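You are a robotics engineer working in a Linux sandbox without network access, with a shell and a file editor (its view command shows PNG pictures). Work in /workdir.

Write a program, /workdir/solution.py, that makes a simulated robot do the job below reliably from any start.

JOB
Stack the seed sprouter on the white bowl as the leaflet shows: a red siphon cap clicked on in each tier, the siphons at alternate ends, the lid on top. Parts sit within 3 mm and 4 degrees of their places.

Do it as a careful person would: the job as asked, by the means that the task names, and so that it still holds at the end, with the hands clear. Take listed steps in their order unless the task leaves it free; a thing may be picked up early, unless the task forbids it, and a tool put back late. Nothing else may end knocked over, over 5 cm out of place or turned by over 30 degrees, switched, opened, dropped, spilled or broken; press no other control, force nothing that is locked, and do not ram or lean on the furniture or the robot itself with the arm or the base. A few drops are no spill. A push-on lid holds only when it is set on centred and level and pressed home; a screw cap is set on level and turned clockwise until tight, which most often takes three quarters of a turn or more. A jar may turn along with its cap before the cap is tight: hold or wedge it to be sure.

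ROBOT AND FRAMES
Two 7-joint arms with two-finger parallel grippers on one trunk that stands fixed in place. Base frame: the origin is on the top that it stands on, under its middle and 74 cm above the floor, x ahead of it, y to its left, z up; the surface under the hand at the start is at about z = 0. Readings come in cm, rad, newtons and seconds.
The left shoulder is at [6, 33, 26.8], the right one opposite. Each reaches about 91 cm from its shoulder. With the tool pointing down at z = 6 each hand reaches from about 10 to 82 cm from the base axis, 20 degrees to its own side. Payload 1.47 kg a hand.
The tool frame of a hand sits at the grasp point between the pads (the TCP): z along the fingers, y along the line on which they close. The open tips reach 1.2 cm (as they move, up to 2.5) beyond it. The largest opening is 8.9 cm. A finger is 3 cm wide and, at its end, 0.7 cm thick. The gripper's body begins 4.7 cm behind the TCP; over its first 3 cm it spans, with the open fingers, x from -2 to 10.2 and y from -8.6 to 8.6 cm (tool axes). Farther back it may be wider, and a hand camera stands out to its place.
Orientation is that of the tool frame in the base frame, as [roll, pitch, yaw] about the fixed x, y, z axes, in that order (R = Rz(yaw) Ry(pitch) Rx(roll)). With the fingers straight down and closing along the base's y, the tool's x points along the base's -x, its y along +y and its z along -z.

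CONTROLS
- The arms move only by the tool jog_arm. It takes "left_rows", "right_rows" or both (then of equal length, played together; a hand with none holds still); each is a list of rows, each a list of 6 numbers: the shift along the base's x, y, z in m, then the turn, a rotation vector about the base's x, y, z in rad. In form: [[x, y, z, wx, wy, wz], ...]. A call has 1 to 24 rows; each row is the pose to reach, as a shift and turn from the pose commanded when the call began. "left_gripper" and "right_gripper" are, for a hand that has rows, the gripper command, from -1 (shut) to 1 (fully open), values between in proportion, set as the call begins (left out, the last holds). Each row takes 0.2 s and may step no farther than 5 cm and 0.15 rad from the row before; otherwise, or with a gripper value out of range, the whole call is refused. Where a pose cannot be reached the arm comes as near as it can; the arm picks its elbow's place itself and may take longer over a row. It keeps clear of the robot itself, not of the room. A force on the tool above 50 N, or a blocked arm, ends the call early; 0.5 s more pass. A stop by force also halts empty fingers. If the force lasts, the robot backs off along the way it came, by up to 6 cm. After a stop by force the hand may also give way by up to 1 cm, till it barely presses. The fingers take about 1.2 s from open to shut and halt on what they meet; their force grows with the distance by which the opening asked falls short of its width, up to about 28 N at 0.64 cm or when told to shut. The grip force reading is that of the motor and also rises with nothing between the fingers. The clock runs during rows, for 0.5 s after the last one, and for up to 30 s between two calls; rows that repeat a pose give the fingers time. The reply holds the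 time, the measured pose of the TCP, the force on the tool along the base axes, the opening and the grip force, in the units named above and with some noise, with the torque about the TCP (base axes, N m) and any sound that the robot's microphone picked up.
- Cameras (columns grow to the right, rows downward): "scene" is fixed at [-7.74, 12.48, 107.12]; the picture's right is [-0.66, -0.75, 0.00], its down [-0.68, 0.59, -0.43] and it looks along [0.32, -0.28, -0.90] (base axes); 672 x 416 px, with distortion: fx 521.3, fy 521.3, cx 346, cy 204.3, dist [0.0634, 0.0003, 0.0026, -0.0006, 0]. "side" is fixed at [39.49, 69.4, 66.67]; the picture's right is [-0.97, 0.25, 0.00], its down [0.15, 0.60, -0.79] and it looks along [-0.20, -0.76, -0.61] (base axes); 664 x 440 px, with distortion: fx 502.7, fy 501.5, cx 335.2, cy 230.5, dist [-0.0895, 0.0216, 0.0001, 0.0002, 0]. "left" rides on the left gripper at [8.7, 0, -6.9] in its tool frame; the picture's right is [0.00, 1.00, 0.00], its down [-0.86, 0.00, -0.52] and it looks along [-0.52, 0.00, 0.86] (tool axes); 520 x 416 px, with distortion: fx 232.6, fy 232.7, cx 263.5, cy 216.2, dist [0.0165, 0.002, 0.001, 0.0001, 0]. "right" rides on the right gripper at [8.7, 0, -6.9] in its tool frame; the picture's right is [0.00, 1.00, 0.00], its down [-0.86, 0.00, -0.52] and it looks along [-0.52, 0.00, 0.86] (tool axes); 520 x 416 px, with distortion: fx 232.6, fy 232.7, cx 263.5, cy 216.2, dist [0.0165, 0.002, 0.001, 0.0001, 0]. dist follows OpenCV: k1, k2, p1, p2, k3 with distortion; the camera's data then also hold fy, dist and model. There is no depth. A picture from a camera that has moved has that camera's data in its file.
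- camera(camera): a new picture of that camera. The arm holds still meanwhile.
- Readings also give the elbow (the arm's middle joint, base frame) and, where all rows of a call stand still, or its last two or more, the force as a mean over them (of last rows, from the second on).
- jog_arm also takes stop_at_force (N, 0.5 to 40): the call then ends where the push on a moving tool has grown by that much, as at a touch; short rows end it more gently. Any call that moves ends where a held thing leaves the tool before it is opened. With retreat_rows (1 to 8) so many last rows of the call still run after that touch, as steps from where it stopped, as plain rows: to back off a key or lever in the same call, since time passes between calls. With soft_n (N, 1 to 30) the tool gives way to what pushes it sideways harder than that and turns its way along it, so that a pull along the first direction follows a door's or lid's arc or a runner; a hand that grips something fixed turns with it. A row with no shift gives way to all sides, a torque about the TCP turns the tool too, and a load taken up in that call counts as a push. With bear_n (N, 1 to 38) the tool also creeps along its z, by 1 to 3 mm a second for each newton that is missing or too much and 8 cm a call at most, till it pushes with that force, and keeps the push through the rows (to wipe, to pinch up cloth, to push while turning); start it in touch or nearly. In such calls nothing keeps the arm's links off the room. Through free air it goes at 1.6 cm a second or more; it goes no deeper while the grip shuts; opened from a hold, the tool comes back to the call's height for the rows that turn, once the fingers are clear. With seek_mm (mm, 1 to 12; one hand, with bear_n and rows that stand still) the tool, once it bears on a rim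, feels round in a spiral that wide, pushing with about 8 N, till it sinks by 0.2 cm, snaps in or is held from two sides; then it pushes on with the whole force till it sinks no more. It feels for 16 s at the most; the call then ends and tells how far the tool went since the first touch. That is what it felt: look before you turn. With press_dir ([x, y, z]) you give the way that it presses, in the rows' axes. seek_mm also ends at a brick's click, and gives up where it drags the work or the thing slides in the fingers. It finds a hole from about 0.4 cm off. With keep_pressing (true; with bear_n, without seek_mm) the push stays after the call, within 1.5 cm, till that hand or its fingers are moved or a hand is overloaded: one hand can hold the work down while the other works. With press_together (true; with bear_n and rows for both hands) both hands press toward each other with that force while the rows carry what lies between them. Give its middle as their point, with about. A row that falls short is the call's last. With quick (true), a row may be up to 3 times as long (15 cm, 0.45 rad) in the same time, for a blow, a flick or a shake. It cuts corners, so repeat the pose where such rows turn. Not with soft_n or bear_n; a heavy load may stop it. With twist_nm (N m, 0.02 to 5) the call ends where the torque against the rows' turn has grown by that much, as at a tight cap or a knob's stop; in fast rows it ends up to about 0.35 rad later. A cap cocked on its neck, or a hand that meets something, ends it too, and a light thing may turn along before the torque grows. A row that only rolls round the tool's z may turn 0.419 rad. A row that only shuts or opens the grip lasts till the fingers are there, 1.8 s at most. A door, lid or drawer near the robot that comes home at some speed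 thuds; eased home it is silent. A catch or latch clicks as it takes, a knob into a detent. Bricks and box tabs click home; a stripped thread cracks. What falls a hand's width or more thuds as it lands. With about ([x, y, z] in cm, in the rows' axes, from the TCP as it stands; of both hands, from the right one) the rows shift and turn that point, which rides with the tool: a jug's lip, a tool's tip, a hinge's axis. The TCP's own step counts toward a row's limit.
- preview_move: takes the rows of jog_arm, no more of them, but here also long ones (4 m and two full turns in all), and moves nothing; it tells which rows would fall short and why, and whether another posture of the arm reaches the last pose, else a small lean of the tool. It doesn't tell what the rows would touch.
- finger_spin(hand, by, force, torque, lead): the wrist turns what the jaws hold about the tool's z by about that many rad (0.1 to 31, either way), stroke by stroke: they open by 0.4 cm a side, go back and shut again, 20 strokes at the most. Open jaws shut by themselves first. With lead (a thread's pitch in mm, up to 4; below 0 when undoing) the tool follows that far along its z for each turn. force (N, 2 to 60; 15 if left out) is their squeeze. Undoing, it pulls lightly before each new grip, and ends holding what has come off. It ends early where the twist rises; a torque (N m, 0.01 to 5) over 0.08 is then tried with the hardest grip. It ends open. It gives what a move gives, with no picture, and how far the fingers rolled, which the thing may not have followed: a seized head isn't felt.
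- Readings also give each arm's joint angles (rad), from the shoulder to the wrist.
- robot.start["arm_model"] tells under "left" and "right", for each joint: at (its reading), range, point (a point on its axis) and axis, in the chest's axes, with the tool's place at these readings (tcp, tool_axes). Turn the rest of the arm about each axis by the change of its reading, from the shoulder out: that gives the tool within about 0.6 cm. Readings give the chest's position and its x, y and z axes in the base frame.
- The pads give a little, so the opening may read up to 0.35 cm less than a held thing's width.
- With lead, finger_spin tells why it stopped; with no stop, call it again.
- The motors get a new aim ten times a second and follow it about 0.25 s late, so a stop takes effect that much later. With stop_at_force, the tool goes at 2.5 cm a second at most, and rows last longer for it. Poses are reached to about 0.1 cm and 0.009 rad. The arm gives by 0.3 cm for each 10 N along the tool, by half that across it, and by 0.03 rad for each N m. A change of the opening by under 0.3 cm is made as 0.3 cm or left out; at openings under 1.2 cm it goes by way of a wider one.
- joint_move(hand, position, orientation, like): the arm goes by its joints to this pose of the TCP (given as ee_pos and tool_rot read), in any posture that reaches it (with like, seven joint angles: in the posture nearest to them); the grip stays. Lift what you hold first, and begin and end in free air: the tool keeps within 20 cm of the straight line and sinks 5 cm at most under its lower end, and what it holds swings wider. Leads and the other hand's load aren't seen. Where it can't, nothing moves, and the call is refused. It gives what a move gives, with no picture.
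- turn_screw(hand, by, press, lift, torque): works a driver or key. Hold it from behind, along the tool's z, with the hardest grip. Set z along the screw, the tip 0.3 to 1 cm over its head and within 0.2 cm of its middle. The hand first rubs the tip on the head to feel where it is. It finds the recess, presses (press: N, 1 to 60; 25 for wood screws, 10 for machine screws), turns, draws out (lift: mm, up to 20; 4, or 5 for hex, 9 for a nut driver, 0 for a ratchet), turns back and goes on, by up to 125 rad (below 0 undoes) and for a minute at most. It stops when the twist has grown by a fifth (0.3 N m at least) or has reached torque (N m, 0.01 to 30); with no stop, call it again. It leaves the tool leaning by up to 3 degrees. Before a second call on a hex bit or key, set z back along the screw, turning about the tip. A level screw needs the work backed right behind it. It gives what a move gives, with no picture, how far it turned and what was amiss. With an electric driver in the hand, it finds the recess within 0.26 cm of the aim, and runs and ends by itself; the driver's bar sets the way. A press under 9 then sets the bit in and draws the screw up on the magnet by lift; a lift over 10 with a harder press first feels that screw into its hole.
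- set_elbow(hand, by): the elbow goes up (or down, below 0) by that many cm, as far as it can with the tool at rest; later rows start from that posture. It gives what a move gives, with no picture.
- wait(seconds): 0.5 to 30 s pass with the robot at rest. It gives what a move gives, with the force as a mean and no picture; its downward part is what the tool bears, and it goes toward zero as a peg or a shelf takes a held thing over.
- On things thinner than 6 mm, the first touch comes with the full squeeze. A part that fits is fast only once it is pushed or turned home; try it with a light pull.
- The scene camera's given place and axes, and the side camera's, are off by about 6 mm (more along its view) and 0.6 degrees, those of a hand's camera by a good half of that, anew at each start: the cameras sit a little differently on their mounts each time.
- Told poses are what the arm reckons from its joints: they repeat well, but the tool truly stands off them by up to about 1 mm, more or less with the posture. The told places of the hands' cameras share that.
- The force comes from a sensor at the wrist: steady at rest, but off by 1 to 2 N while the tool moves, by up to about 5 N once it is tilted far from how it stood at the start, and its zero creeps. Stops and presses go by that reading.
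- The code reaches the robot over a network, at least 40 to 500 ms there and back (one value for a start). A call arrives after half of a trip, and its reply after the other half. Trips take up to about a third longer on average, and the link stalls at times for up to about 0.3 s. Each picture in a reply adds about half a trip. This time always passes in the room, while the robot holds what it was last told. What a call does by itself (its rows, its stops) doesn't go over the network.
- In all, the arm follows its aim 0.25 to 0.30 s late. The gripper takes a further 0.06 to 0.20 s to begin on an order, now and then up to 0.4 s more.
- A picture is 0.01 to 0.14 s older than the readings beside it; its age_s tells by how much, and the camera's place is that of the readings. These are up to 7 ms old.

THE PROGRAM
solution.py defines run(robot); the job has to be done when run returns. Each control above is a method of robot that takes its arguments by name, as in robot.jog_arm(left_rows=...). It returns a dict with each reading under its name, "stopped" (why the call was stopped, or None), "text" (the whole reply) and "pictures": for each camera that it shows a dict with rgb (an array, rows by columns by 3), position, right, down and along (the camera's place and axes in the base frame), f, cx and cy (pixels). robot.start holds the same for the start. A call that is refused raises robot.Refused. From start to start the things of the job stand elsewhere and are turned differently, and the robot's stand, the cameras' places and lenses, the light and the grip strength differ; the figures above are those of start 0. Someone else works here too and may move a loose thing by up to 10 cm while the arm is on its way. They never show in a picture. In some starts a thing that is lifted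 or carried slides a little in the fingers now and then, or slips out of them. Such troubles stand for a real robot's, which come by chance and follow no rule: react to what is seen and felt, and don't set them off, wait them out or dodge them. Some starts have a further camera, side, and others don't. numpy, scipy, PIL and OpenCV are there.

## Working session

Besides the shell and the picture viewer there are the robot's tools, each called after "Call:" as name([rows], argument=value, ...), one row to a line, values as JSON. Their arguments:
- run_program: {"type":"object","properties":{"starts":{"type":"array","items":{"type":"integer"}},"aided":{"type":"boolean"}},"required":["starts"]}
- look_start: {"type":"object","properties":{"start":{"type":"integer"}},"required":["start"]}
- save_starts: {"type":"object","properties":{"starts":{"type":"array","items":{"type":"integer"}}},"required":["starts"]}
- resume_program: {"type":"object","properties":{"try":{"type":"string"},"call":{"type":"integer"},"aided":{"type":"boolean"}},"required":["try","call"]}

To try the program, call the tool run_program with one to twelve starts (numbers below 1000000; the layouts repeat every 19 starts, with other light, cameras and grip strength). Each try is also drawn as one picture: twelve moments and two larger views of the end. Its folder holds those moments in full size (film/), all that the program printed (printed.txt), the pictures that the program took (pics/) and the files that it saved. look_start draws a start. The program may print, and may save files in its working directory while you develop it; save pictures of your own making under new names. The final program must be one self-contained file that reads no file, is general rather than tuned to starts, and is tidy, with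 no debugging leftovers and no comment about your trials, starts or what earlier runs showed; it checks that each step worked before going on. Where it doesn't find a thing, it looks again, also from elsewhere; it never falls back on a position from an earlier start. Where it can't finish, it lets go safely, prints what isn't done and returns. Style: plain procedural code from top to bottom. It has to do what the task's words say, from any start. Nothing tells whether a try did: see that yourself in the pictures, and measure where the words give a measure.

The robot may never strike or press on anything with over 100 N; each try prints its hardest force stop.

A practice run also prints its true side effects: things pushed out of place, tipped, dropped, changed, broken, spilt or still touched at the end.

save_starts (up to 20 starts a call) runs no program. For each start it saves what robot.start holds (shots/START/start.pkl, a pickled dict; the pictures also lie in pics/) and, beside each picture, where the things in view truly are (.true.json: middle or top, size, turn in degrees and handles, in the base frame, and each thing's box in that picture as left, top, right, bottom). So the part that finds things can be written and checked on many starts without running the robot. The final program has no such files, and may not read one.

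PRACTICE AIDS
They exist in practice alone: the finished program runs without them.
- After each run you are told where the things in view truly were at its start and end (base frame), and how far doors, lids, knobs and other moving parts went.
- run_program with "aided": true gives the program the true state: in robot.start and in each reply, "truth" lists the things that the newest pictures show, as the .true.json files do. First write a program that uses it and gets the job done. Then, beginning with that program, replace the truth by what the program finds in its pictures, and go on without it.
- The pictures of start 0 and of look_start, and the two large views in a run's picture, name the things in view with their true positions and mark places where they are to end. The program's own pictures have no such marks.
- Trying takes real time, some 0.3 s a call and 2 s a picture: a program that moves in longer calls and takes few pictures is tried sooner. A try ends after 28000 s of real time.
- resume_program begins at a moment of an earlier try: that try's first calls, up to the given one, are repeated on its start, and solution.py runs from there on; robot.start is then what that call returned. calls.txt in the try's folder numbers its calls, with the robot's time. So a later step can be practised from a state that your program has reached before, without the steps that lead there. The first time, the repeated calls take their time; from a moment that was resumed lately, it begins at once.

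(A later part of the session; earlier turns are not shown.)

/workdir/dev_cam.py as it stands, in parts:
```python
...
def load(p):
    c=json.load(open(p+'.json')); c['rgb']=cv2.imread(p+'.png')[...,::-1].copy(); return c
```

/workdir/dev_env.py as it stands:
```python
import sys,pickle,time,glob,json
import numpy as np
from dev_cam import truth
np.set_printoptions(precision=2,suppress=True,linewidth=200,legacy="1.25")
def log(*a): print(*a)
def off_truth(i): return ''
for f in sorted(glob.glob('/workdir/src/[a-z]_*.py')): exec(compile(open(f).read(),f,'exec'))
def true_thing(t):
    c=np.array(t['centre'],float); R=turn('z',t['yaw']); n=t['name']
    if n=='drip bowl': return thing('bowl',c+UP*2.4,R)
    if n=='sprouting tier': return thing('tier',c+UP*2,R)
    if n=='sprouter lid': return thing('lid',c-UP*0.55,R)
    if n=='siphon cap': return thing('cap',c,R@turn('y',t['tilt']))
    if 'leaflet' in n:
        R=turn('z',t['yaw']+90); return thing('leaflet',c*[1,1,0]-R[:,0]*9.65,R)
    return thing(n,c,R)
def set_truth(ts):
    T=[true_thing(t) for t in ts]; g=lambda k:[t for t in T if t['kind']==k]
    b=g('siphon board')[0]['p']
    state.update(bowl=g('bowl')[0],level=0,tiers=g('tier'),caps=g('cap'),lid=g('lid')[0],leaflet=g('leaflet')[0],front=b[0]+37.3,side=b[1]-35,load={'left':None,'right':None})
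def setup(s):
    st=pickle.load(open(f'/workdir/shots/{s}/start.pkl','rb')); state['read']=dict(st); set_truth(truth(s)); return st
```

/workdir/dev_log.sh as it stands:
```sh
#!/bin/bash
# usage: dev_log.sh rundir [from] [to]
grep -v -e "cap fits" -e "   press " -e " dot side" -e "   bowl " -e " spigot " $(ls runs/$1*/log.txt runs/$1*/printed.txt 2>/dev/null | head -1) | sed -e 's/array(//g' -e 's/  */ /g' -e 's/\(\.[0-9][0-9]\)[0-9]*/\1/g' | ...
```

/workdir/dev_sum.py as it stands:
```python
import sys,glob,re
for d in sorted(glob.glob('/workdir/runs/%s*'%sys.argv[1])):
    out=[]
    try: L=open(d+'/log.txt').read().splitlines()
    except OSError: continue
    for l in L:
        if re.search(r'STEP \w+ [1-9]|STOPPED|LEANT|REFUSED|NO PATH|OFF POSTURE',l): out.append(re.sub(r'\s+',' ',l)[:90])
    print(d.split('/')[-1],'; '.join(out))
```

```bash
cd /workdir; python dev_sum.py 022; W=210 ./dev_log.sh 022_start34 | awk '/STEP fit_siphon 0/{c++} c>=1' | head -150
```

```text
022_start27 [155 278s] STEP fit_siphon 1 level 1
022_start30 
022_start34 [431 690s] STEP fit_siphon 1 level 3; [543 883s] STEP fit_siphon 2 level 3
022_start39 [33 48s] STEP get_ready 1 level 0; [163 258s] OFF POSTURE right [ 1.05 0.02 -0.06 2.43 -0.57 1.03 2.41] [ 0.7 0.02 0.29 2.43 
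022_start41 [432 629s] OFF POSTURE right [ 1.03 0.03 -0.02 2.04 -0.48 1.37 2.22] [ 0.72 0.03 0.29 2.04
022_start42 
022_start43 
022_start44 [23 34s] STEP get_ready 1 level 0
022_start45 [159 232s] STEP fit_siphon 1 level 1; [211 317s] STEP fit_siphon 2 level 1
022_start47 [145 213s] STOPPED jog_arm stopped in row 4 (right hand): the held thing left the tool; th; [157 228s] STEP fit_siphon 1 level 1
022_start51 
022_start52 
[100 154s] STEP fit_siphon 0 level 1
[111 170s] cap [23.04 -7.55 1.77] [ 0.79 -0.61 0. ] found 0.85 0.04 ERR [-0.06 0.05 0.07] yaw 0 tilt 90
[114 174s] cap [23.06 -7.55 1.76] [ 0.79 -0.61 0. ] found 0.85 0.04 ERR [-0.04 0.05 0.06] yaw 0 tilt 90
[114 174s] end 1.0 facing 0.58 ratio 0.84
[117 180s] cap [23.04 -7.55 1.74] [ 0.8 -0.6 0. ] found 0.89 0.03 ERR [-0.06 0.05 0.04] yaw 0 tilt 90
[117 180s] end 1.0 facing 0.58 ratio 0.83
[117 180s] end -1.0 facing 0.58 ratio 0.71
[117 180s] cap plan ('right', 2.05, -30, [-0.7 , 0. , 2.45]), [-0.5 , -0. , -0.87]), [ 0.01, 0.19, 0.34, 2.5 , 0.8 , 1.29, -2.71]))
[122 189s] cap from hover [ 0. -0.01 -0.02] found 0.88 ERR [-0.06 0.04 0.03] yaw 0 tilt 90
[124 196s] lowered [-0.01 -0.01 0.01] [0. 0. 0.3] False
[125 198s] shut 1.67 [0.1 0.3 0.5] [-0.71 0. 2.45]
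[132 213s] lowered [-0.01 0.01 0.72] [ 0. -0.1 1.1] True
[132 213s] set down 0.12 1.67
[143 229s] cap [ 34.11 -13.6 1.96] [0. 0. 1.] found 1.0 0.06 ERR [ 0.01 -0. -0.04] yaw 0 tilt 0
[143 229s] end 1.0 facing 1.0 ratio 1.26
[143 229s] end 1.0 facing 0.81 ratio 1.12
[143 229s] cap plan ('right', 0.63, None, [0. , 0. , 2.3]), [ 0., 0., -1.]), [ 0.6 , -0.2 , -0. , 2.68, 0. , 0.67, -2.28]))
[147 234s] cap from hover [ 0.03 -0.01 -0.01] found 0.92 ERR [ 0.04 -0.01 -0.05] yaw 0 tilt 0
[149 241s] lowered [ 0. -0.06 -0.01] [0.1 0. 0.3] False
[150 243s] shut 1.67 [ 0.2 -0.2 0.1] [-0.01 -0. 2.32]
[155 250s] stack [29.38 4.71 8.2 ] -93.92 shift [-0.03 -0. 0.03] found 1.0 0.02 tilt 0.06 ERR [-0.12 0.11 -0. ] yaw 0 tilt 0
[161 257s] cap in hand [-0.05 -0.01 -0.03] found 1.0 ERR [-0.12 0.04 -0.08] yaw 0 tilt 1
[166 266s] lowered [-0.02 0.03 0.48] [-0.2 -0.5 1.1] True
[166 266s] cap touch [-0.02 0.03 0.08] [-0.2 -0.5 1.1]
[172 273s] stack [29.34 4.72 8.18] -93.91 shift [-0.04 0. -0.02] found 1.0 0.02 tilt 0.1 ERR [-0.06 0.02 -0.02] yaw 0 tilt 0
[172 273s] cap in tier [ 4.71 -0.04 -1.8 ] 3.22
[178 284s] lowered [0.08 0.1 0.71] [ 0.2 -0.2 1.5] True
[184 290s] HEARD ['heard: snap'] snap
[191 302s] stack [29.38 4.74 8.17] -93.94 shift [ 0.04 0.02 -0. ] found 0.93 0.02 tilt 0.02 ERR [-0.02 0.04 -0.03] yaw 0 tilt 0
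[191 302s] cap in tier [ 4.85 -0.01 -1.8 ] 2.54
[191 302s] STEP stack_tier 0 level 1
[199 314s] tier [27.62 20.79 4.87] 3.14 tilt 0.04 shift [-0.38 0.49 -0.03] found 0.98 0.03 ERR [ 0.12 -0.01 -0.03] yaw -180 tilt 0
[199 314s] grip ('right', 1.08, [ 2. , -4.86, 0.45]), [ 1.19, 0.66, -0. , 1.44, -0. , 1.04, -2. ]))
[209 336s] tier [27.43 20.85 4.88] -177.16 tilt 0.07 shift [-0.19 0.06 0. ] found 1.0 0.03 ERR [-0.06 0.05 -0.02] yaw -0 tilt 0
[214 347s] lowered [ 0.05 -0.01 -0.06] [ 0.1 -0.2 0.1] False
[215 348s] shut 0.29 [0.2 0. 0.5] [ 2.05 -4.86 0.4 ]
[221 358s] stack [29.32 4.71 8.18] -94.0 shift [-0.06 -0.03 0.01] found 1.0 0.04 tilt 0.01 ERR [-0.08 0.01 -0.02] yaw -0 tilt 0
[227 365s] in hand [ 2.2 -4.85 0.35] shift [ 0.15 0.01 -0.05] turn [0.03 0.26 0.05] found 1.0 0.07 ERR [-0.06 0.06 -0.02] yaw 0 tilt 0
[232 373s] lowered [ 0.03 -0. 0.41] [-0.1 -0.8 0.9] True
[232 373s] nest 0.01 [0.19, 0.01, -0.03]
[239 383s] on stack tier [ 0.03 -0.04 -0. ] yaw -0.46 tilt 0.27 found 0.95 0.04 ERR [-0.12 0.03 -0.02] yaw 1 tilt 0
[239 383s] STEP fit_siphon 0 level 2
[251 398s] cap [ 23.03 -15.87 1.68] [-0.69 -0.72 0. ] found 0.9 0.05 ERR [-0.07 0.03 -0.02] yaw 0 tilt 90
[251 398s] end -1.0 facing 0.56 ratio 0.36
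[251 398s] cap plan ('right', 5.13, -15, [ 0.2, -0. , 2.1]), [-0.97, 0. , 0.26]), [ 0.79, -0.33, -0. , 2.77, -0. , 0.97, -0.01]))
[255 404s] cap from hover [-0.06 -0.04 -0.02] found 0.96 ERR [-0.13 -0.01 -0.03] yaw 0 tilt 90
[260 414s] lowered [ 0.03 -0.01 0.03] [-0.2 -0.3 0.4] False
[261 416s] shut 1.67 [ 0. -0.2 0.4] [ 0.2 -0. 2.14]
[266 428s] lowered [-0.06 -0.02 0.57] [-0.3 -0.1 0.8] True
[266 428s] set down -0.03 1.67
[278 444s] cap [ 33.94 -13.7 1.67] [-0.87 0.49 0. ] found 0.93 0.05 ERR [-0.06 0.1 -0.03] yaw 0 tilt 90
[278 444s] end 1.0 facing 0.51 ratio 0.79
[281 451s] cap [ 33.98 -13.71 1.71] [ 0.87 -0.5 0. ] found 0.94 0.03 ERR [-0.02 0.09 0.01] yaw 0 tilt 90
[281 451s] end -1.0 facing 0.51 ratio 0.69
[281 451s] end 1.0 facing 0.59 ratio 0.98
[281 451s] cap plan ('right', 3.02, 60, [-0.1 , -0. , 2.65]), [ 0.87, -0. , -0.5 ]), [0.18, 0.07, 0.15, 2.38, 0.43, 1.09, 0.58]))
[285 457s] cap from hover [-0.04 0.04 -0. ] found 1.0 ERR [-0.06 0.13 0.01] yaw 0 tilt 90
[290 467s] lowered [-0.03 0.05 -0.01] [ 0. -0.1 0.2] False
[291 468s] shut 1.67 [-0.1 -0.3 0.1] [-0.06 0. 2.63]
[300 486s] lowered [ 0.03 -0.01 0.76] [ 0.4 -0.3 1.1] True
[300 486s] set down 0.16 1.67
[312 502s] cap [ 34.12 -13.71 2. ] [0. 0. 1.] found 0.95 0.05 ERR [-0.08 -0.01 0. ] yaw 0 tilt 0
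[312 502s] end 1.0 facing 1.0 ratio 1.23
[312 502s] end 1.0 facing 0.81 ratio 1.18
[312 502s] cap plan ('right', 0.92, None, [0. , 0. , 2.3]), [ 0., 0., -1.]), [ 0.6 , -0.2 , 0. , 2.68, 0. , 0.67, -2.28]))
[316 507s] cap from hover [ 0.01 0.02 -0.01] found 0.92 ERR [-0.07 0.01 -0.01] yaw 0 tilt 0
[318 514s] lowered [ 0. 0.03 -0.02] [0.1 0.1 0.4] False
[319 515s] shut 1.67 [ 0.2 -0.3 0.4] [-0. -0. 2.27]
[324 523s] stack [29.37 4.72 11.58] 85.49 shift [-0. -0.01 -0. ] found 1.0 0.02 tilt 0.04 ERR [-0.13 0.02 -0.02] yaw 0 tilt 0
[330 530s] cap in hand [-0.05 0. -0.03] found 1.0 ERR [-0.13 0.09 0. ] yaw 0 tilt 1
[336 540s] lowered [-0.02 -0.02 0.56] [ 0. -0.2 0.5] True
[336 540s] cap touch [-0.02 -0.02 0.16] [ 0. -0.2 0.5]
[342 548s] stack [29.34 4.75 11.57] 85.67 shift [-0.02 0.03 -0. ] found 1.0 0.02 tilt 0.09 ERR [-0.16 0.06 -0.03] yaw -0 tilt 0
[342 548s] cap in tier [ 4.82 0.02 -1.8 ] 2.72
[348 559s] lowered [0.08 0.04 0.71] [ 0.1 -0.2 0.7] True
[356 568s] HEARD ['heard: snap'] snap
[363 580s] stack [29.36 4.81 11.57] 85.74 shift [ 0.01 0.06 -0.01] found 0.93 0.02 tilt 0.02 ERR [-0.04 0.11 -0.03] yaw -0 tilt 0
[363 580s] cap in tier [ 4.95 -0. -1.8 ] 2.76
[363 580s] STEP stack_tier 0 level 2
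[371 593s] tier [27.93 41.51 4.88] 46.56 tilt 0.01 shift [-0.07 0.01 -0.02] found 1.0 0.03 ERR [ 0.03 0.11 -0.02] yaw 1 tilt 0
[371 593s] grip ('left', 1.29, [2. , 4.86, 0.45]), [-0.24, -0.5 , -0. , 2.87, 0. , 0.77, -2.57]))
[375 599s] tier [27.89 41.44 4.82] 46.49 tilt 0.1 shift [-0.04 -0.07 -0.06] found 0.96 0.03 ERR [-0.01 0.04 -0.08] yaw 0 tilt 0
[377 606s] lowered [-0.06 0.07 0.03] [0.1 0.8 0.3] False
[378 608s] shut 0.29 [0. 0.7 0.3] [2.01 4.86 0.48]
[384 621s] stack [29.45 4.69 11.53] 85.67 shift [ 0.1 -0.12 -0.04] found 1.0 0.04 tilt 0.02 ERR [ 0.05 -0.01 -0.07] yaw -0 tilt 0
[390 628s] in hand [2.12 4.85 0.72] shift [ 0.11 -0.01 0.24] turn [ 0.18 -2.01 0.01] found 0.95 0.08 ERR [ 0.04 -0.05 -0.05] yaw -0 tilt 2
[394 635s] lowered [ 0.01 -0.01 0.43] [0. 0.5 0.9] True
[394 635s] nest 0.03 [-0.13, -0.03, 0.0]
[400 644s] on stack tier [ 0.03 -0.14 -0.06] yaw -0.17 tilt 0.37 found 0.98 0.04 ERR [-0.11 -0.03 -0.13] yaw 0 tilt 0
[400 644s] STEP fit_siphon 0 level 3
[406 652s] cap [ 17.09 -21.23 0.87] [ 0.13 -0.99 0. ] found 0.76 0.05 ERR [-0.01 -0.03 -0.03] yaw 0 tilt 90
[409 657s] cap [ 17.08 -21.25 0.8 ] [ 0.13 -0.99 0. ] found 0.83 0.04 ERR [-0.02 -0.05 -0.1 ] yaw 0 tilt 90
[409 657s] end 1.0 facing 0.56 ratio 1.0
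[409 657s] cap plan ('left', 5.31, 15, [-0.2, 0. , 2.1]), [ 0.97, -0. , 0.26]), [ 1.34, 0.3 , 0.03, 2.16, 0.03, 0.42, -0.1 ]))
[414 664s] cap from hover [ 0.04 0.08 -0. ] found 0.83 ERR [ 0.02 0.03 -0.1 ] yaw 0 tilt 90
[419 674s] lowered [-0. 0.03 0.73] [-0.7 1.4 1.7] True
[425 683s] stack [29.38 4.68 14.93] -94.41 shift [0.07 0.01 0.06] found 0.99 0.02 tilt 0.01 ERR [-0.02 -0.02 -0.07] yaw 1 tilt 0
[431 690s] survey ('lid', [ 34.8, -29.3, 1.8]), 0.98) ('tier', [ 34.8, -28.5, 4.9]), 0.51) ('tier', [30. , 6.3, 4.9]), 0.47) ('tier', [ 6. , -32.5, 4.9]), 0.44) ('tier', [ 52. , -12.9, 4.9]), 0.4) ('tier', [52.
[431 690s] STEP fit_siphon 1 level 3
[439 704s] cap [ 17.15 -21.22 0.66] [-0.14 0.99 0. ] found 0.9 0.06 ERR [ 0.05 -0.02 -0.24] yaw 0 tilt 90
[439 704s] end 1.0 facing 0.49 ratio 0.92
[443 710s] cap [ 17.11 -21.23 0.79] [ 0.14 -0.99 0. ] found 0.93 0.03 ERR [ 0.01 -0.03 -0.11] yaw 0 tilt 90
[443 710s] end -1.0 facing 0.5 ratio 0.87
[443 710s] end 1.0 facing 0.56 ratio 1.04
[443 710s] cap plan ('left', 8.51, -15, [ 1.25, -0. , 2.75]), [ 0., 1., -0.]), [ 1.32, 0.45, -0.03, 1.82, 0.34, 0.94, 1.21]))
[448 719s] cap from hover [-0.02 -0.01 -0. ] found 0.83 ERR [-0.01 -0.04 -0.11] yaw 0 tilt 90
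[451 727s] lowered [-0.02 -0.03 -0.01] [-0.3 0.4 0.3] False
[452 729s] shut 2.2 [-0.4 0.6 0.6] [ 1.27 -0. 2.73]
[457 742s] lowered [ 0.05 -0. 0.57] [-0.5 0.1 0.8] True
[457 742s] set down -0.03 2.2
[469 758s] cap [ 34.26 -13.34 1.63] [-0.5 0.86 0. ] found 0.93 0.05 ERR [-0.04 0.06 -0.07] yaw 0 tilt 90
[472 763s] cap [ 34.27 -13.36 1.64] [ 0.51 -0.86 0. ] found 0.95 0.03 ERR [-0.03 0.04 -0.06] yaw 0 tilt 90
[472 763s] end 1.0 facing 0.56 ratio 0.77
[472 763s] cap plan ('left', 4.63, 0, [0. , 0. , 1.8]), [-1., -0., 0.]), [ 1.02, 0.41, -0. , 1.92, 0. , 0.82, -0.02]))
[476 769s] cap from hover [-0.06 0.11 0.01] found 0.92 ERR [-0.09 0.15 -0.05] yaw 0 tilt 90
[481 779s] lowered [-0.12 -0.05 -0. ] [-0.2 0. 0. ] False
[482 781s] shut 1.67 [-0.3 0.2 0.2] [ 0. -0. 1.82]
[487 794s] lowered [ 0.04 -0.1 0.52] [-0.3 0.3 0.6] True
[487 794s] set down -0.08 1.67
[499 810s] cap [ 33.97 -13.65 1.64] [0.49 0.87 0. ] found 0.86 0.06 ERR [-0.03 -0.05 -0.06] yaw 0 tilt 90
[499 810s] end 1.0 facing 0.56 ratio 1.05
[499 810s] cap plan ('left', 2.7, 60, [-0.1 , 0. , 2.65]), [ 0.87, 0. , -0.5 ]), [0.77, 0.33, 0.11, 2.1 , 0.78, 0.67, 1.31]))
[503 816s] cap from hover [ 0.07 -0.07 -0.01] found 1.0 ERR [ 0.04 -0.13 -0.07] yaw 0 tilt 90
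[508 826s] lowered [ 0.03 -0.01 0.01] [-1.2 0.8 0.2] False
[509 828s] shut 1.67 [-1.1 0.7 0.4] [-0.08 -0. 2.67]
[517 846s] lowered [-0.05 -0.03 0.61] [ 0.7 -1.1 2.1] True
[517 846s] set down 0.01 1.67
[529 863s] cap [27.99 41.38 1.9 ] [0. 0. 1.] found 0.94 0.06 ERR [-0.01 -0.12 -0.1 ] yaw 0 tilt 0
[529 863s] end 1.0 facing 1.0 ratio 1.48
[529 863s] end 1.0 facing 0.83 ratio 1.05
[529 863s] cap plan ('left', 0.53, -15, [0.9 , 0. , 1.65]), [-0.26, 0. , -0.97]), [-0.39, -0.39, -0. , 2.82, 0.04, 0.97, 0.11]))
[533 869s] cap from hover [0. 0. 0.] found 0.0 ERR [ 2.49 8.08 -0.1 ] yaw 0 tilt 0
[537 875s] stack [29.38 4.66 14.92] -94.43 shift [ 0.01 -0.02 -0.01] found 0.99 0.02 tilt 0.01 ERR [-0.02 -0.04 -0.08] yaw 1 tilt 0
[543 883s] survey ('lid', [ 34.8, -29.3, 1.8]), 0.98) ('tier', [ 34.8, -28.5, 4.9]), 0.51) ('tier', [30. , 6.3, 4.9]), 0.47) ('tier', [ 6. , -32.5, 4.9]), 0.43) ('tier', [52.4, 19.5, 4.9]), 0.39) ('tier', [ 6. 
[543 883s] STEP fit_siphon 2 level 3
[554 899s] cap [25.4 33.37 2.05] [0. 0. 1.] found 0.91 0.05 ERR [-0.1 0.07 0.05] yaw 0 tilt 0
[554 899s] end 1.0 facing 1.0 ratio 1.18
[554 899s] end 1.0 facing 0.8 ratio 1.21
[554 899s] cap plan ('right', 0.83, None, [0. , 0. , 2.3]), [ 0., 0., -1.]), [ 1.29, 0.95, -0. , 1. , -0. , 1.2 , -1.33]))
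[558 906s] cap from hover [ 0.02 -0.01 -0.01] found 1.0 ERR [-0.08 0.05 0.04] yaw 0 tilt 0
[563 916s] lowered [-0.04 0.06 0.02] [ 0.1 -0.2 0.3] False
[564 918s] shut 1.67 [ 0.5 -0.2 0.6] [-0.06 -0. 2.34]
[569 924s] stack [29.26 4.74 14.99] -94.46 shift [-0.12 0.08 0.06] found 1.0 0.02 tilt 0.09 ERR [-0.14 0.05 -0.01] yaw 1 tilt 0
[575 931s] cap in hand [-0.04 -0.01 -0.03] found 1.0 ERR [-0.1 0.02 -0.02] yaw 0 tilt 1
[581 941s] lowered [ 0.01 -0.04 0.54] [0.4 0.3 1. ] True
[581 941s] cap touch [ 0.01 -0.04 0.14] [0.4 0.3 1. ]
[587 948s] stack [29.26 4.71 14.97] -94.59 shift [ 0. -0.04 -0.01] found 1.0 0.02 tilt 0.11 ERR [-0.14 0.11 -0.03] yaw 0 tilt 0
[587 948s] cap in tier [ 4.78 -0.04 -1.8 ] 3.26
[593 959s] lowered [-0. 0.01 0.7 ] [ 0. -0.1 0.9] True
[599 965s] HEARD ['heard: snap'] snap
```

```bash
cd /workdir; ls runs/022_start41; cat dev_tape.py | head -60; tail -c 1500 runs/022_start41/printed.txt; grep -n "left the tool" runs/0*/log.txt | cut -c1-260
```

```text
calls.txt
film
film.png
log.txt
pics
printed.txt
solution.py
tape.pkl
from dev_env import *
import re,os
def logname(d): return 'log.txt' if os.path.exists(d+'/log.txt') else 'printed.txt'
def load_run(d):
    d=glob.glob(f'/workdir/runs/{d}*')[0]
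    tape=pickle.load(open(d+'/tape.pkl','rb'))
    pngs=[f for f in sorted(glob.glob(d+'/pics/*.png'),key=lambda f:int(os.path.basename(f).split('_')[0])) if not os.path.basename(f).startswith('000_')]
    k=0; shots={}; read={}
    for n,(name,kw,r) in enumerate(tape):
        if isinstance(r,str): continue
        if name!='camera': read={**read,**r}
        else:
            shots[n]=dict(file=pngs[k],cam=kw['camera'],shot=r['pictures'][kw['camera']],read=read,truth=r.get('truth')); k+=1
    mounts={'left':np.zeros(6),'right':np.zeros(6)}
    for l in open(d+'/'+logname(d if 'd' in dir() else run['dir'])):
        m=re.search(r'mount (\w+) \[(.*?)\] \[(.*?)\]',l)
        if m: mounts[m[1]]=np.r_[[float(x) for x in m[2].split()],np.radians([float(x) for x in m[3].split()])]
    run=dict(dir=d,tape=tape,shots=shots,mounts=mounts,wood={})
    for h in HANDS:
        get_view(run,min(n for n in shots if shots[n]['cam']==h))
    return run
def get_view(run,n):
    s=run['shots'][n]; state.update(read=dict(s['read']),mount=run['mounts'],wood=run['wood'])
    rgb=cv2.imread(s['file'])[...,::-1]
    assert int(rgb.astype(np.int64).sum())==s['shot']['rgb'],(n,s['file'])
    v=read_picture(s['cam'],{**s['shot'],'rgb':rgb}); v['rgb']=rgb; v['truth']=[true_thing(t) for t in s['truth'] or []]
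    return v
def draw(v,items=(),edges=None,S=2,gain=1.0,mask=True):
    im=cv2.resize(np.clip(v['rgb'][...,::-1]*gain,0,255).astype(np.uint8),None,fx=S,fy=S,interpolation=cv2.INTER_CUBIC)
    P=lambda px:np.round(((px+0.5)*S-0.5)*16).astype(np.int32)
    if mask:
        cs,_=cv2.findContours(cv2.resize(v['free'],None,fx=S,fy=S,interpolation=cv2.INTER_NEAREST).astype(np.uint8),cv2.RETR_LIST,cv2.CHAIN_APPROX_SIMPLE); cv2.drawContours(im,cs,-1,(255,128,0),1)
    for it,col in zip(items,[(0,255,255),(255,0,255),(255,255,0),(0,0,255)]*3):
        c=corners(it['kind']); n=32 if it['kind']=='cap' else 28
        for ring in c.reshape(-1,n,3):
            ring=np.vstack([np.linspace(a,b,6) for a,b in zip(ring,np.roll(ring,-1,0))])
            for q in P(project(v,placed(it,ring)))[::2]: cv2.circle(im,tuple(int(x) for x in q),8,col,-1,cv2.LINE_AA,4)
    if edges is not None:
        for q in P(edges[1]): cv2.circle(im,tuple(int(x) for x in q),24,(0,0,255),-1,cv2.LINE_AA,4)
    return im
def near(v,kind,p):
    return min([t for t in v['truth'] if t['kind']==kind],key=lambda t:np.linalg.norm(t['p']-p))
def recal(run):
    txt=open(run['dir']+'/'+logname(d if 'd' in dir() else run['dir'])).read()
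    for end,hand in [(int(m[1]),m[2]) for m in re.finditer(r'\[(\d+) \d+s\]\s+mount (\w+)',txt)]:
        sight=[]
        for n in [n for n in sorted(run['shots']) if n<=end and run['shots'][n]['cam']==hand][-6:]:
            v=get_view(run,n); b=[t for t in v['truth'] if t['kind']=='bowl'][0]
            sight.append((v,fit([v],b,(2,2,1,.02,.02,.2),rim_only=True)['edges'][0]))
        fit_mount(hand,b,sight)
    return run
def lines(run,pat):
    return [(int(m[1]),m[0]) for m in re.finditer(r'^\[(\d+) \d+s\]\s+'+pat+'.*$',open(run['dir']+'/'+logname(d if 'd' in dir() else run['dir'])).read(),re.M)]
The sprouter is stacked.
cpu 10.9
runs/022_start47/log.txt:59:[145 213s]    STOPPED jog_arm stopped in row 4 (right hand): the held thing left the tool; the commanded pose is now the measured one
```

```bash
cd /workdir; cat > dev_drift.py <<'E'
import sys,glob,pickle,numpy as np
np.set_printoptions(precision=2,suppress=True,linewidth=200)
for d in sorted(sum([glob.glob('/workdir/runs/%s*'%a) for a in sys.argv[1:]],[])):
    try: tape=pickle.load(open(d+'/tape.pkl','rb'))
    except OSError: continue
    last={}
    hist={}
    for n,(name,kw,r) in enumerate(tape):
        if isinstance(r,str) or not r.get('truth'): continue
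        t=r['truth']; b=[x for x in t if x['name']=='drip bowl']
        if not b: continue
        b=b[0]; a=np.radians(b['yaw']); R=np.array([[np.cos(a),-np.sin(a)],[np.sin(a),np.cos(a)]])
        for x in t:
            if x['name'] in('sprouting tier','sprouter lid'):
                o=(np.array(x['centre'])-b['centre'])
                if np.hypot(*o[:2])<1 and x['tilt']<3:
                    for k,z in enumerate((3.8,7.2,10.6,13.5)):
                        if abs(o[2]-z)<0.2: hist.setdefault(k,[]).append((n,o[:2]@R,(x['yaw']-b['yaw']+90)%180-90))
    print(d.split('/')[-1].ljust(12),' | '.join('%s->%s %.1f'%(h[0][1],h[-1][1],h[-1][2]) for k,h in sorted(hist.items())))
E
python dev_drift.py 019 022; python - <<'E'
import pickle
t=pickle.load(open('/workdir/runs/022_start41/tape.pkl','rb'))
print([r for n,k,r in t if not isinstance(r,str) and r.get('truth')][-1]['truth'])
E
W=200 ./dev_log.sh 022_start47 135 160; W=200 ./dev_log.sh 022_start27 125 160
```

```text
019_start10  [0.02 0.1 ]->[0.02 0.1 ] 0.0 | [0.02 0.1 ]->[ 0.1  -0.02] 0.0 | [0.12 0.07]->[ 0.1  -0.02] 0.0 | [0. 0.]->[0. 0.] 0.0
019_start11  [-0.02  0.1 ]->[0.09 0.11] 0.0 | [0.1  0.01]->[0.09 0.11] 0.0 | [0. 0.]->[0.09 0.11] 0.0 | [-0.01  0.1 ]->[-0.01  0.1 ] -1.0
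019_start12  [-0.09 -0.05]->[-0.09 -0.05] 0.0 | [-0.09 -0.05]->[-0.14  0.04] 0.0 | [-0.09 -0.05]->[-0.09 -0.05] 0.0 | [-0.09 -0.05]->[-0.09 -0.05] 0.0
019_start15  [-0.01  0.1 ]->[-0.11  0.09] 0.0 | [0. 0.]->[-0.11  0.09] 0.0 | [-0.01  0.1 ]->[-0.01  0.1 ] 0.0
019_start2   [ 0.12 -0.07]->[0. 0.] 1.0 | [0. 0.]->[0. 0.] 2.0 | [0. 0.]->[ 0.  -0.1] 2.0 | [-0.1 -0.1]->[-0.1 -0.1] 1.0
019_start23  [0. 0.]->[-0.04 -0.09] 0.0 | [ 0.09 -0.04]->[-0.08 -0.18] 0.0 | [-0.08 -0.18]->[ 0.01 -0.22] 0.0 | [-0.12 -0.28]->[-0.12 -0.28] -1.0
019_start38  [-0.01 -0.1 ]->[0. 0.] -1.0 | [-0.01 -0.1 ]->[-0.1   0.01] 0.0 | [-0.11 -0.09]->[-0.1   0.01] 0.0 | [-0.1   0.01]->[-0.1   0.01] 1.0
019_start8   [-0.06  0.08]->[0.08 0.06] 1.0 | [0.08 0.06]->[0.22 0.04] 1.0 | [0.22 0.04]->[ 0.14 -0.02] 1.0 | [ 0.2 -0.1]->[ 0.2 -0.1] 1.0
022_start27  [0. 0.]->[ 0.14 -0.02] 0.0 | [ 0.14 -0.02]->[0.22 0.04] 1.0 | [0.22 0.04]->[0.16 0.12] 1.0 | [ 0.14 -0.02]->[ 0.14 -0.02] 1.0
022_start30  [0. 0.]->[0. 0.] 0.0 | [0. 0.]->[-0.11  0.09] 0.0 | [0. 0.]->[-0.01  0.1 ] 0.0 | [-0.01  0.1 ]->[-0.01  0.1 ] 0.0
022_start34  [-0.01  0.1 ]->[-0.11  0.09] 0.0 | [-0.11  0.09]->[-0.1  -0.01] 0.0 | [-0.1  -0.01]->[0. 0.] 0.0 | [-0.01  0.1 ]->[-0.01  0.1 ] 0.0
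022_start39  [0. 0.]->[0. 0.] 0.0 | [0. 0.]->[0.08 0.05] 0.0 | [0.03 0.14]->[0.08 0.05] 0.0 | [ 0.14 -0.03]->[ 0.14 -0.03] 0.0
022_start41  [0.02 0.1 ]->[0.02 0.1 ] 0.0 | [0.02 0.1 ]->[-0.06  0.21] 0.0 | [-0.08  0.12]->[0.03 0.2 ] 0.0 | [0.05 0.3 ]->[0.05 0.3 ] 0.0
022_start42  [-0.09  0.04]->[-0.04 -0.09] 0.0 | [-0.13 -0.05]->[-0.13 -0.05] 0.0 | [-0.04 -0.09]->[-0.17 -0.15] 0.0 | [-0.08 -0.18]->[-0.17 -0.15] 0.0
022_start43  [-0.1   0.03]->[0. 0.] 0.0 | [0. 0.]->[0. 0.] 0.0 | [0. 0.]->[-0.03 -0.1 ] 0.0 | [-0.1   0.03]->[0. 0.] 0.0
022_start44  [-0.1   0.03]->[-0.12 -0.07] 0.0 | [ 0.07 -0.12]->[-0.12 -0.07] -1.0 | [0. 0.]->[0. 0.] -1.0 | [0. 0.]->[0. 0.] -1.0
022_start45  [0.  0.1]->[ 0.1 -0. ] 0.0 | [ 0.2 -0.1]->[ 0.2 -0. ] 0.0 | [ 0.2 -0. ]->[ 0.3 -0. ] 0.0 | [ 0.2 -0. ]->[ 0.2 -0. ] 0.0
022_start47  [0. 0.]->[0. 0.] 0.0 | [ 0.08 -0.06]->[0.06 0.08] 0.0 | [0. 0.]->[0.06 0.08] -1.0 | [-0.02  0.14]->[0.06 0.08] 0.0
022_start51  [-0.09  0.04]->[-0.04 -0.09] 0.0 | [ 0.05 -0.13]->[-0.04 -0.09] 1.0 | [ 0.05 -0.13]->[0. 0.] 1.0 | [0.04 0.09]->[0.04 0.09] 1.0
022_start52  [0.07 0.08]->[0. 0.] 0.0 | [0.07 0.08]->[-0.07 -0.08] 0.0 | [0. 0.]->[0. 0.] 0.0 | [0.07 0.08]->[0.07 0.08] 0.0
[{'name': 'drip bowl', 'centre': [38.8, -7.0, 2.4], 'size': [15.0, 10.0, 4.8], 'yaw': -170.0, 'tilt': 0, 'foot_top_z': [0.0, 4.8]}, {'name': 'sprouting tier', 'centre': [38.9, -7.2, 9.6], 'size': [15.0, 10.0, 4.0], 'yaw': 10.0, 'tilt': 0, 'foot_top_z': [7.6, 11.6]}, {'name': 'sprouting tier', 'centre': [38.8, -7.2, 13.0], 'size': [15.0, 10.0, 4.0], 'yaw': -170.0, 'tilt': 0, 'foot_top_z': [11.0, 15.0]}, {'name': 'sprouting tier', 'centre': [38.8, -7.1, 6.2], 'size': [15.0, 10.0, 4.0], 'yaw': -170.0, 'tilt': 0, 'foot_top_z': [4.2, 8.2]}, {'name': 'sprouter lid', 'centre': [38.8, -7.3, 15.9], 'size': [15.0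, 10.0, 2.9], 'yaw': 10.0, 'tilt': 0, 'foot_top_z': [14.4, 17.3]}, {'name': 'siphon cap', 'centre': [34.1, -8.0, 6.1], 'size': [1.7, 1.7, 2.2], 'yaw': -156.0, 'tilt': 0, 'foot_top_z': [5.0, 7.2]}, {'name': 'siphon cap', 'centre': [43.6, -6.3, 9.5], 'size': [1.7, 1.7, 2.2], 'yaw': -68.0, 'tilt': 0, 'foot_top_z': [8.4, 10.6]}, {'name': 'siphon cap', 'centre': [34.1, -8.0, 12.9], 'size': [1.7, 1.7, 2.2], 'yaw': -122.0, 'tilt': 0, 'foot_top_z': [11.8, 14.0]}, {'name': 'siphon board', 'centre': [36.9, -29.4, 0.5], 'size': [25.0, 24.0, 0.9], 'yaw': -90.0, 'tilt': 0, 'foot_top_z': [0.0, 0.9]}, {'name': 'tray board', 'centre': [37.8, 19.9, 0.5], 'size': [25.0, 18.0, 0.9], 'yaw': -93.0, 'tilt': 0, 'foot_top_z': [0.0, 0.9]}]
[137 201s] cap from hover [-0.01 -0.02 -0.01] found 0.94 ERR [-0.07 0.01 -0.09] yaw 0 tilt 0
[142 210s] lowered [ 0.1 -0.01 0.03] [-0.2 0. 0.2] False
[143 211s] shut 1.67 [-0.3 0. -0.1] [-0.07 -0. 2.32]
[145 213s] STOPPED jog_arm stopped in row 4 (right hand): the held thing left the tool; the commanded pose is now the measured one
[151 222s] stack [32.92 -4.75 8.17] -53.98 shift [0.01 0. 0.01] found 0.96 0.02 tilt 0.02 ERR [-0.08 0.05 -0.03] yaw 0 tilt 0
[157 228s] survey ('lid', [ 37.6, -40.3, 1.8]), 0.99) ('tier', [45.6, 27.3, 4.9]), 0.92) ('tier', [36.4, 12.5, 4.9]), 0.83) ('tier', [ 37.6, -39.9, 4.9]), 0.66) ('tier', [33.2, -2.7, 4.9]), 0.42) ('ti
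[157 228s] STEP fit_siphon 1 level 1
[127 226s] cap from hover [-0.03 -0.03 -0.01] found 1.0 ERR [-0.03 -0.02 -0.01] yaw 0 tilt 90
[130 234s] lowered [-0.03 0. -0. ] [-0.2 0.3 -0.3] False
[131 236s] shut 1.68 [-0.2 0.2 -0.4] [0.04 0. 1.77]
[136 248s] lowered [-0.01 0.03 1.23] [-0.3 0.3 -0.3] True
[136 248s] set down 0.63 0.47
[144 260s] stack [26.46 11.22 8.21] -36.75 shift [ 0.04 -0.02 -0.01] found 0.95 0.02 tilt 0.03 ERR [0.06 0.02 0.01] yaw 0 tilt 0
[155 278s] survey ('lid', [ 29.6, -23.5, 1.8]), 0.97) ('tier', [26.4, 28.1, 4.9]), 0.89) ('tier', [30. , 46.9, 4.9]), 0.68) ('tier', [ 30. , -22.7, 4.9]), 0.56) ('tier', [29.2, 8.5, 4.9]), 0.44) ('tie
[155 278s] STEP fit_siphon 1 level 1
```

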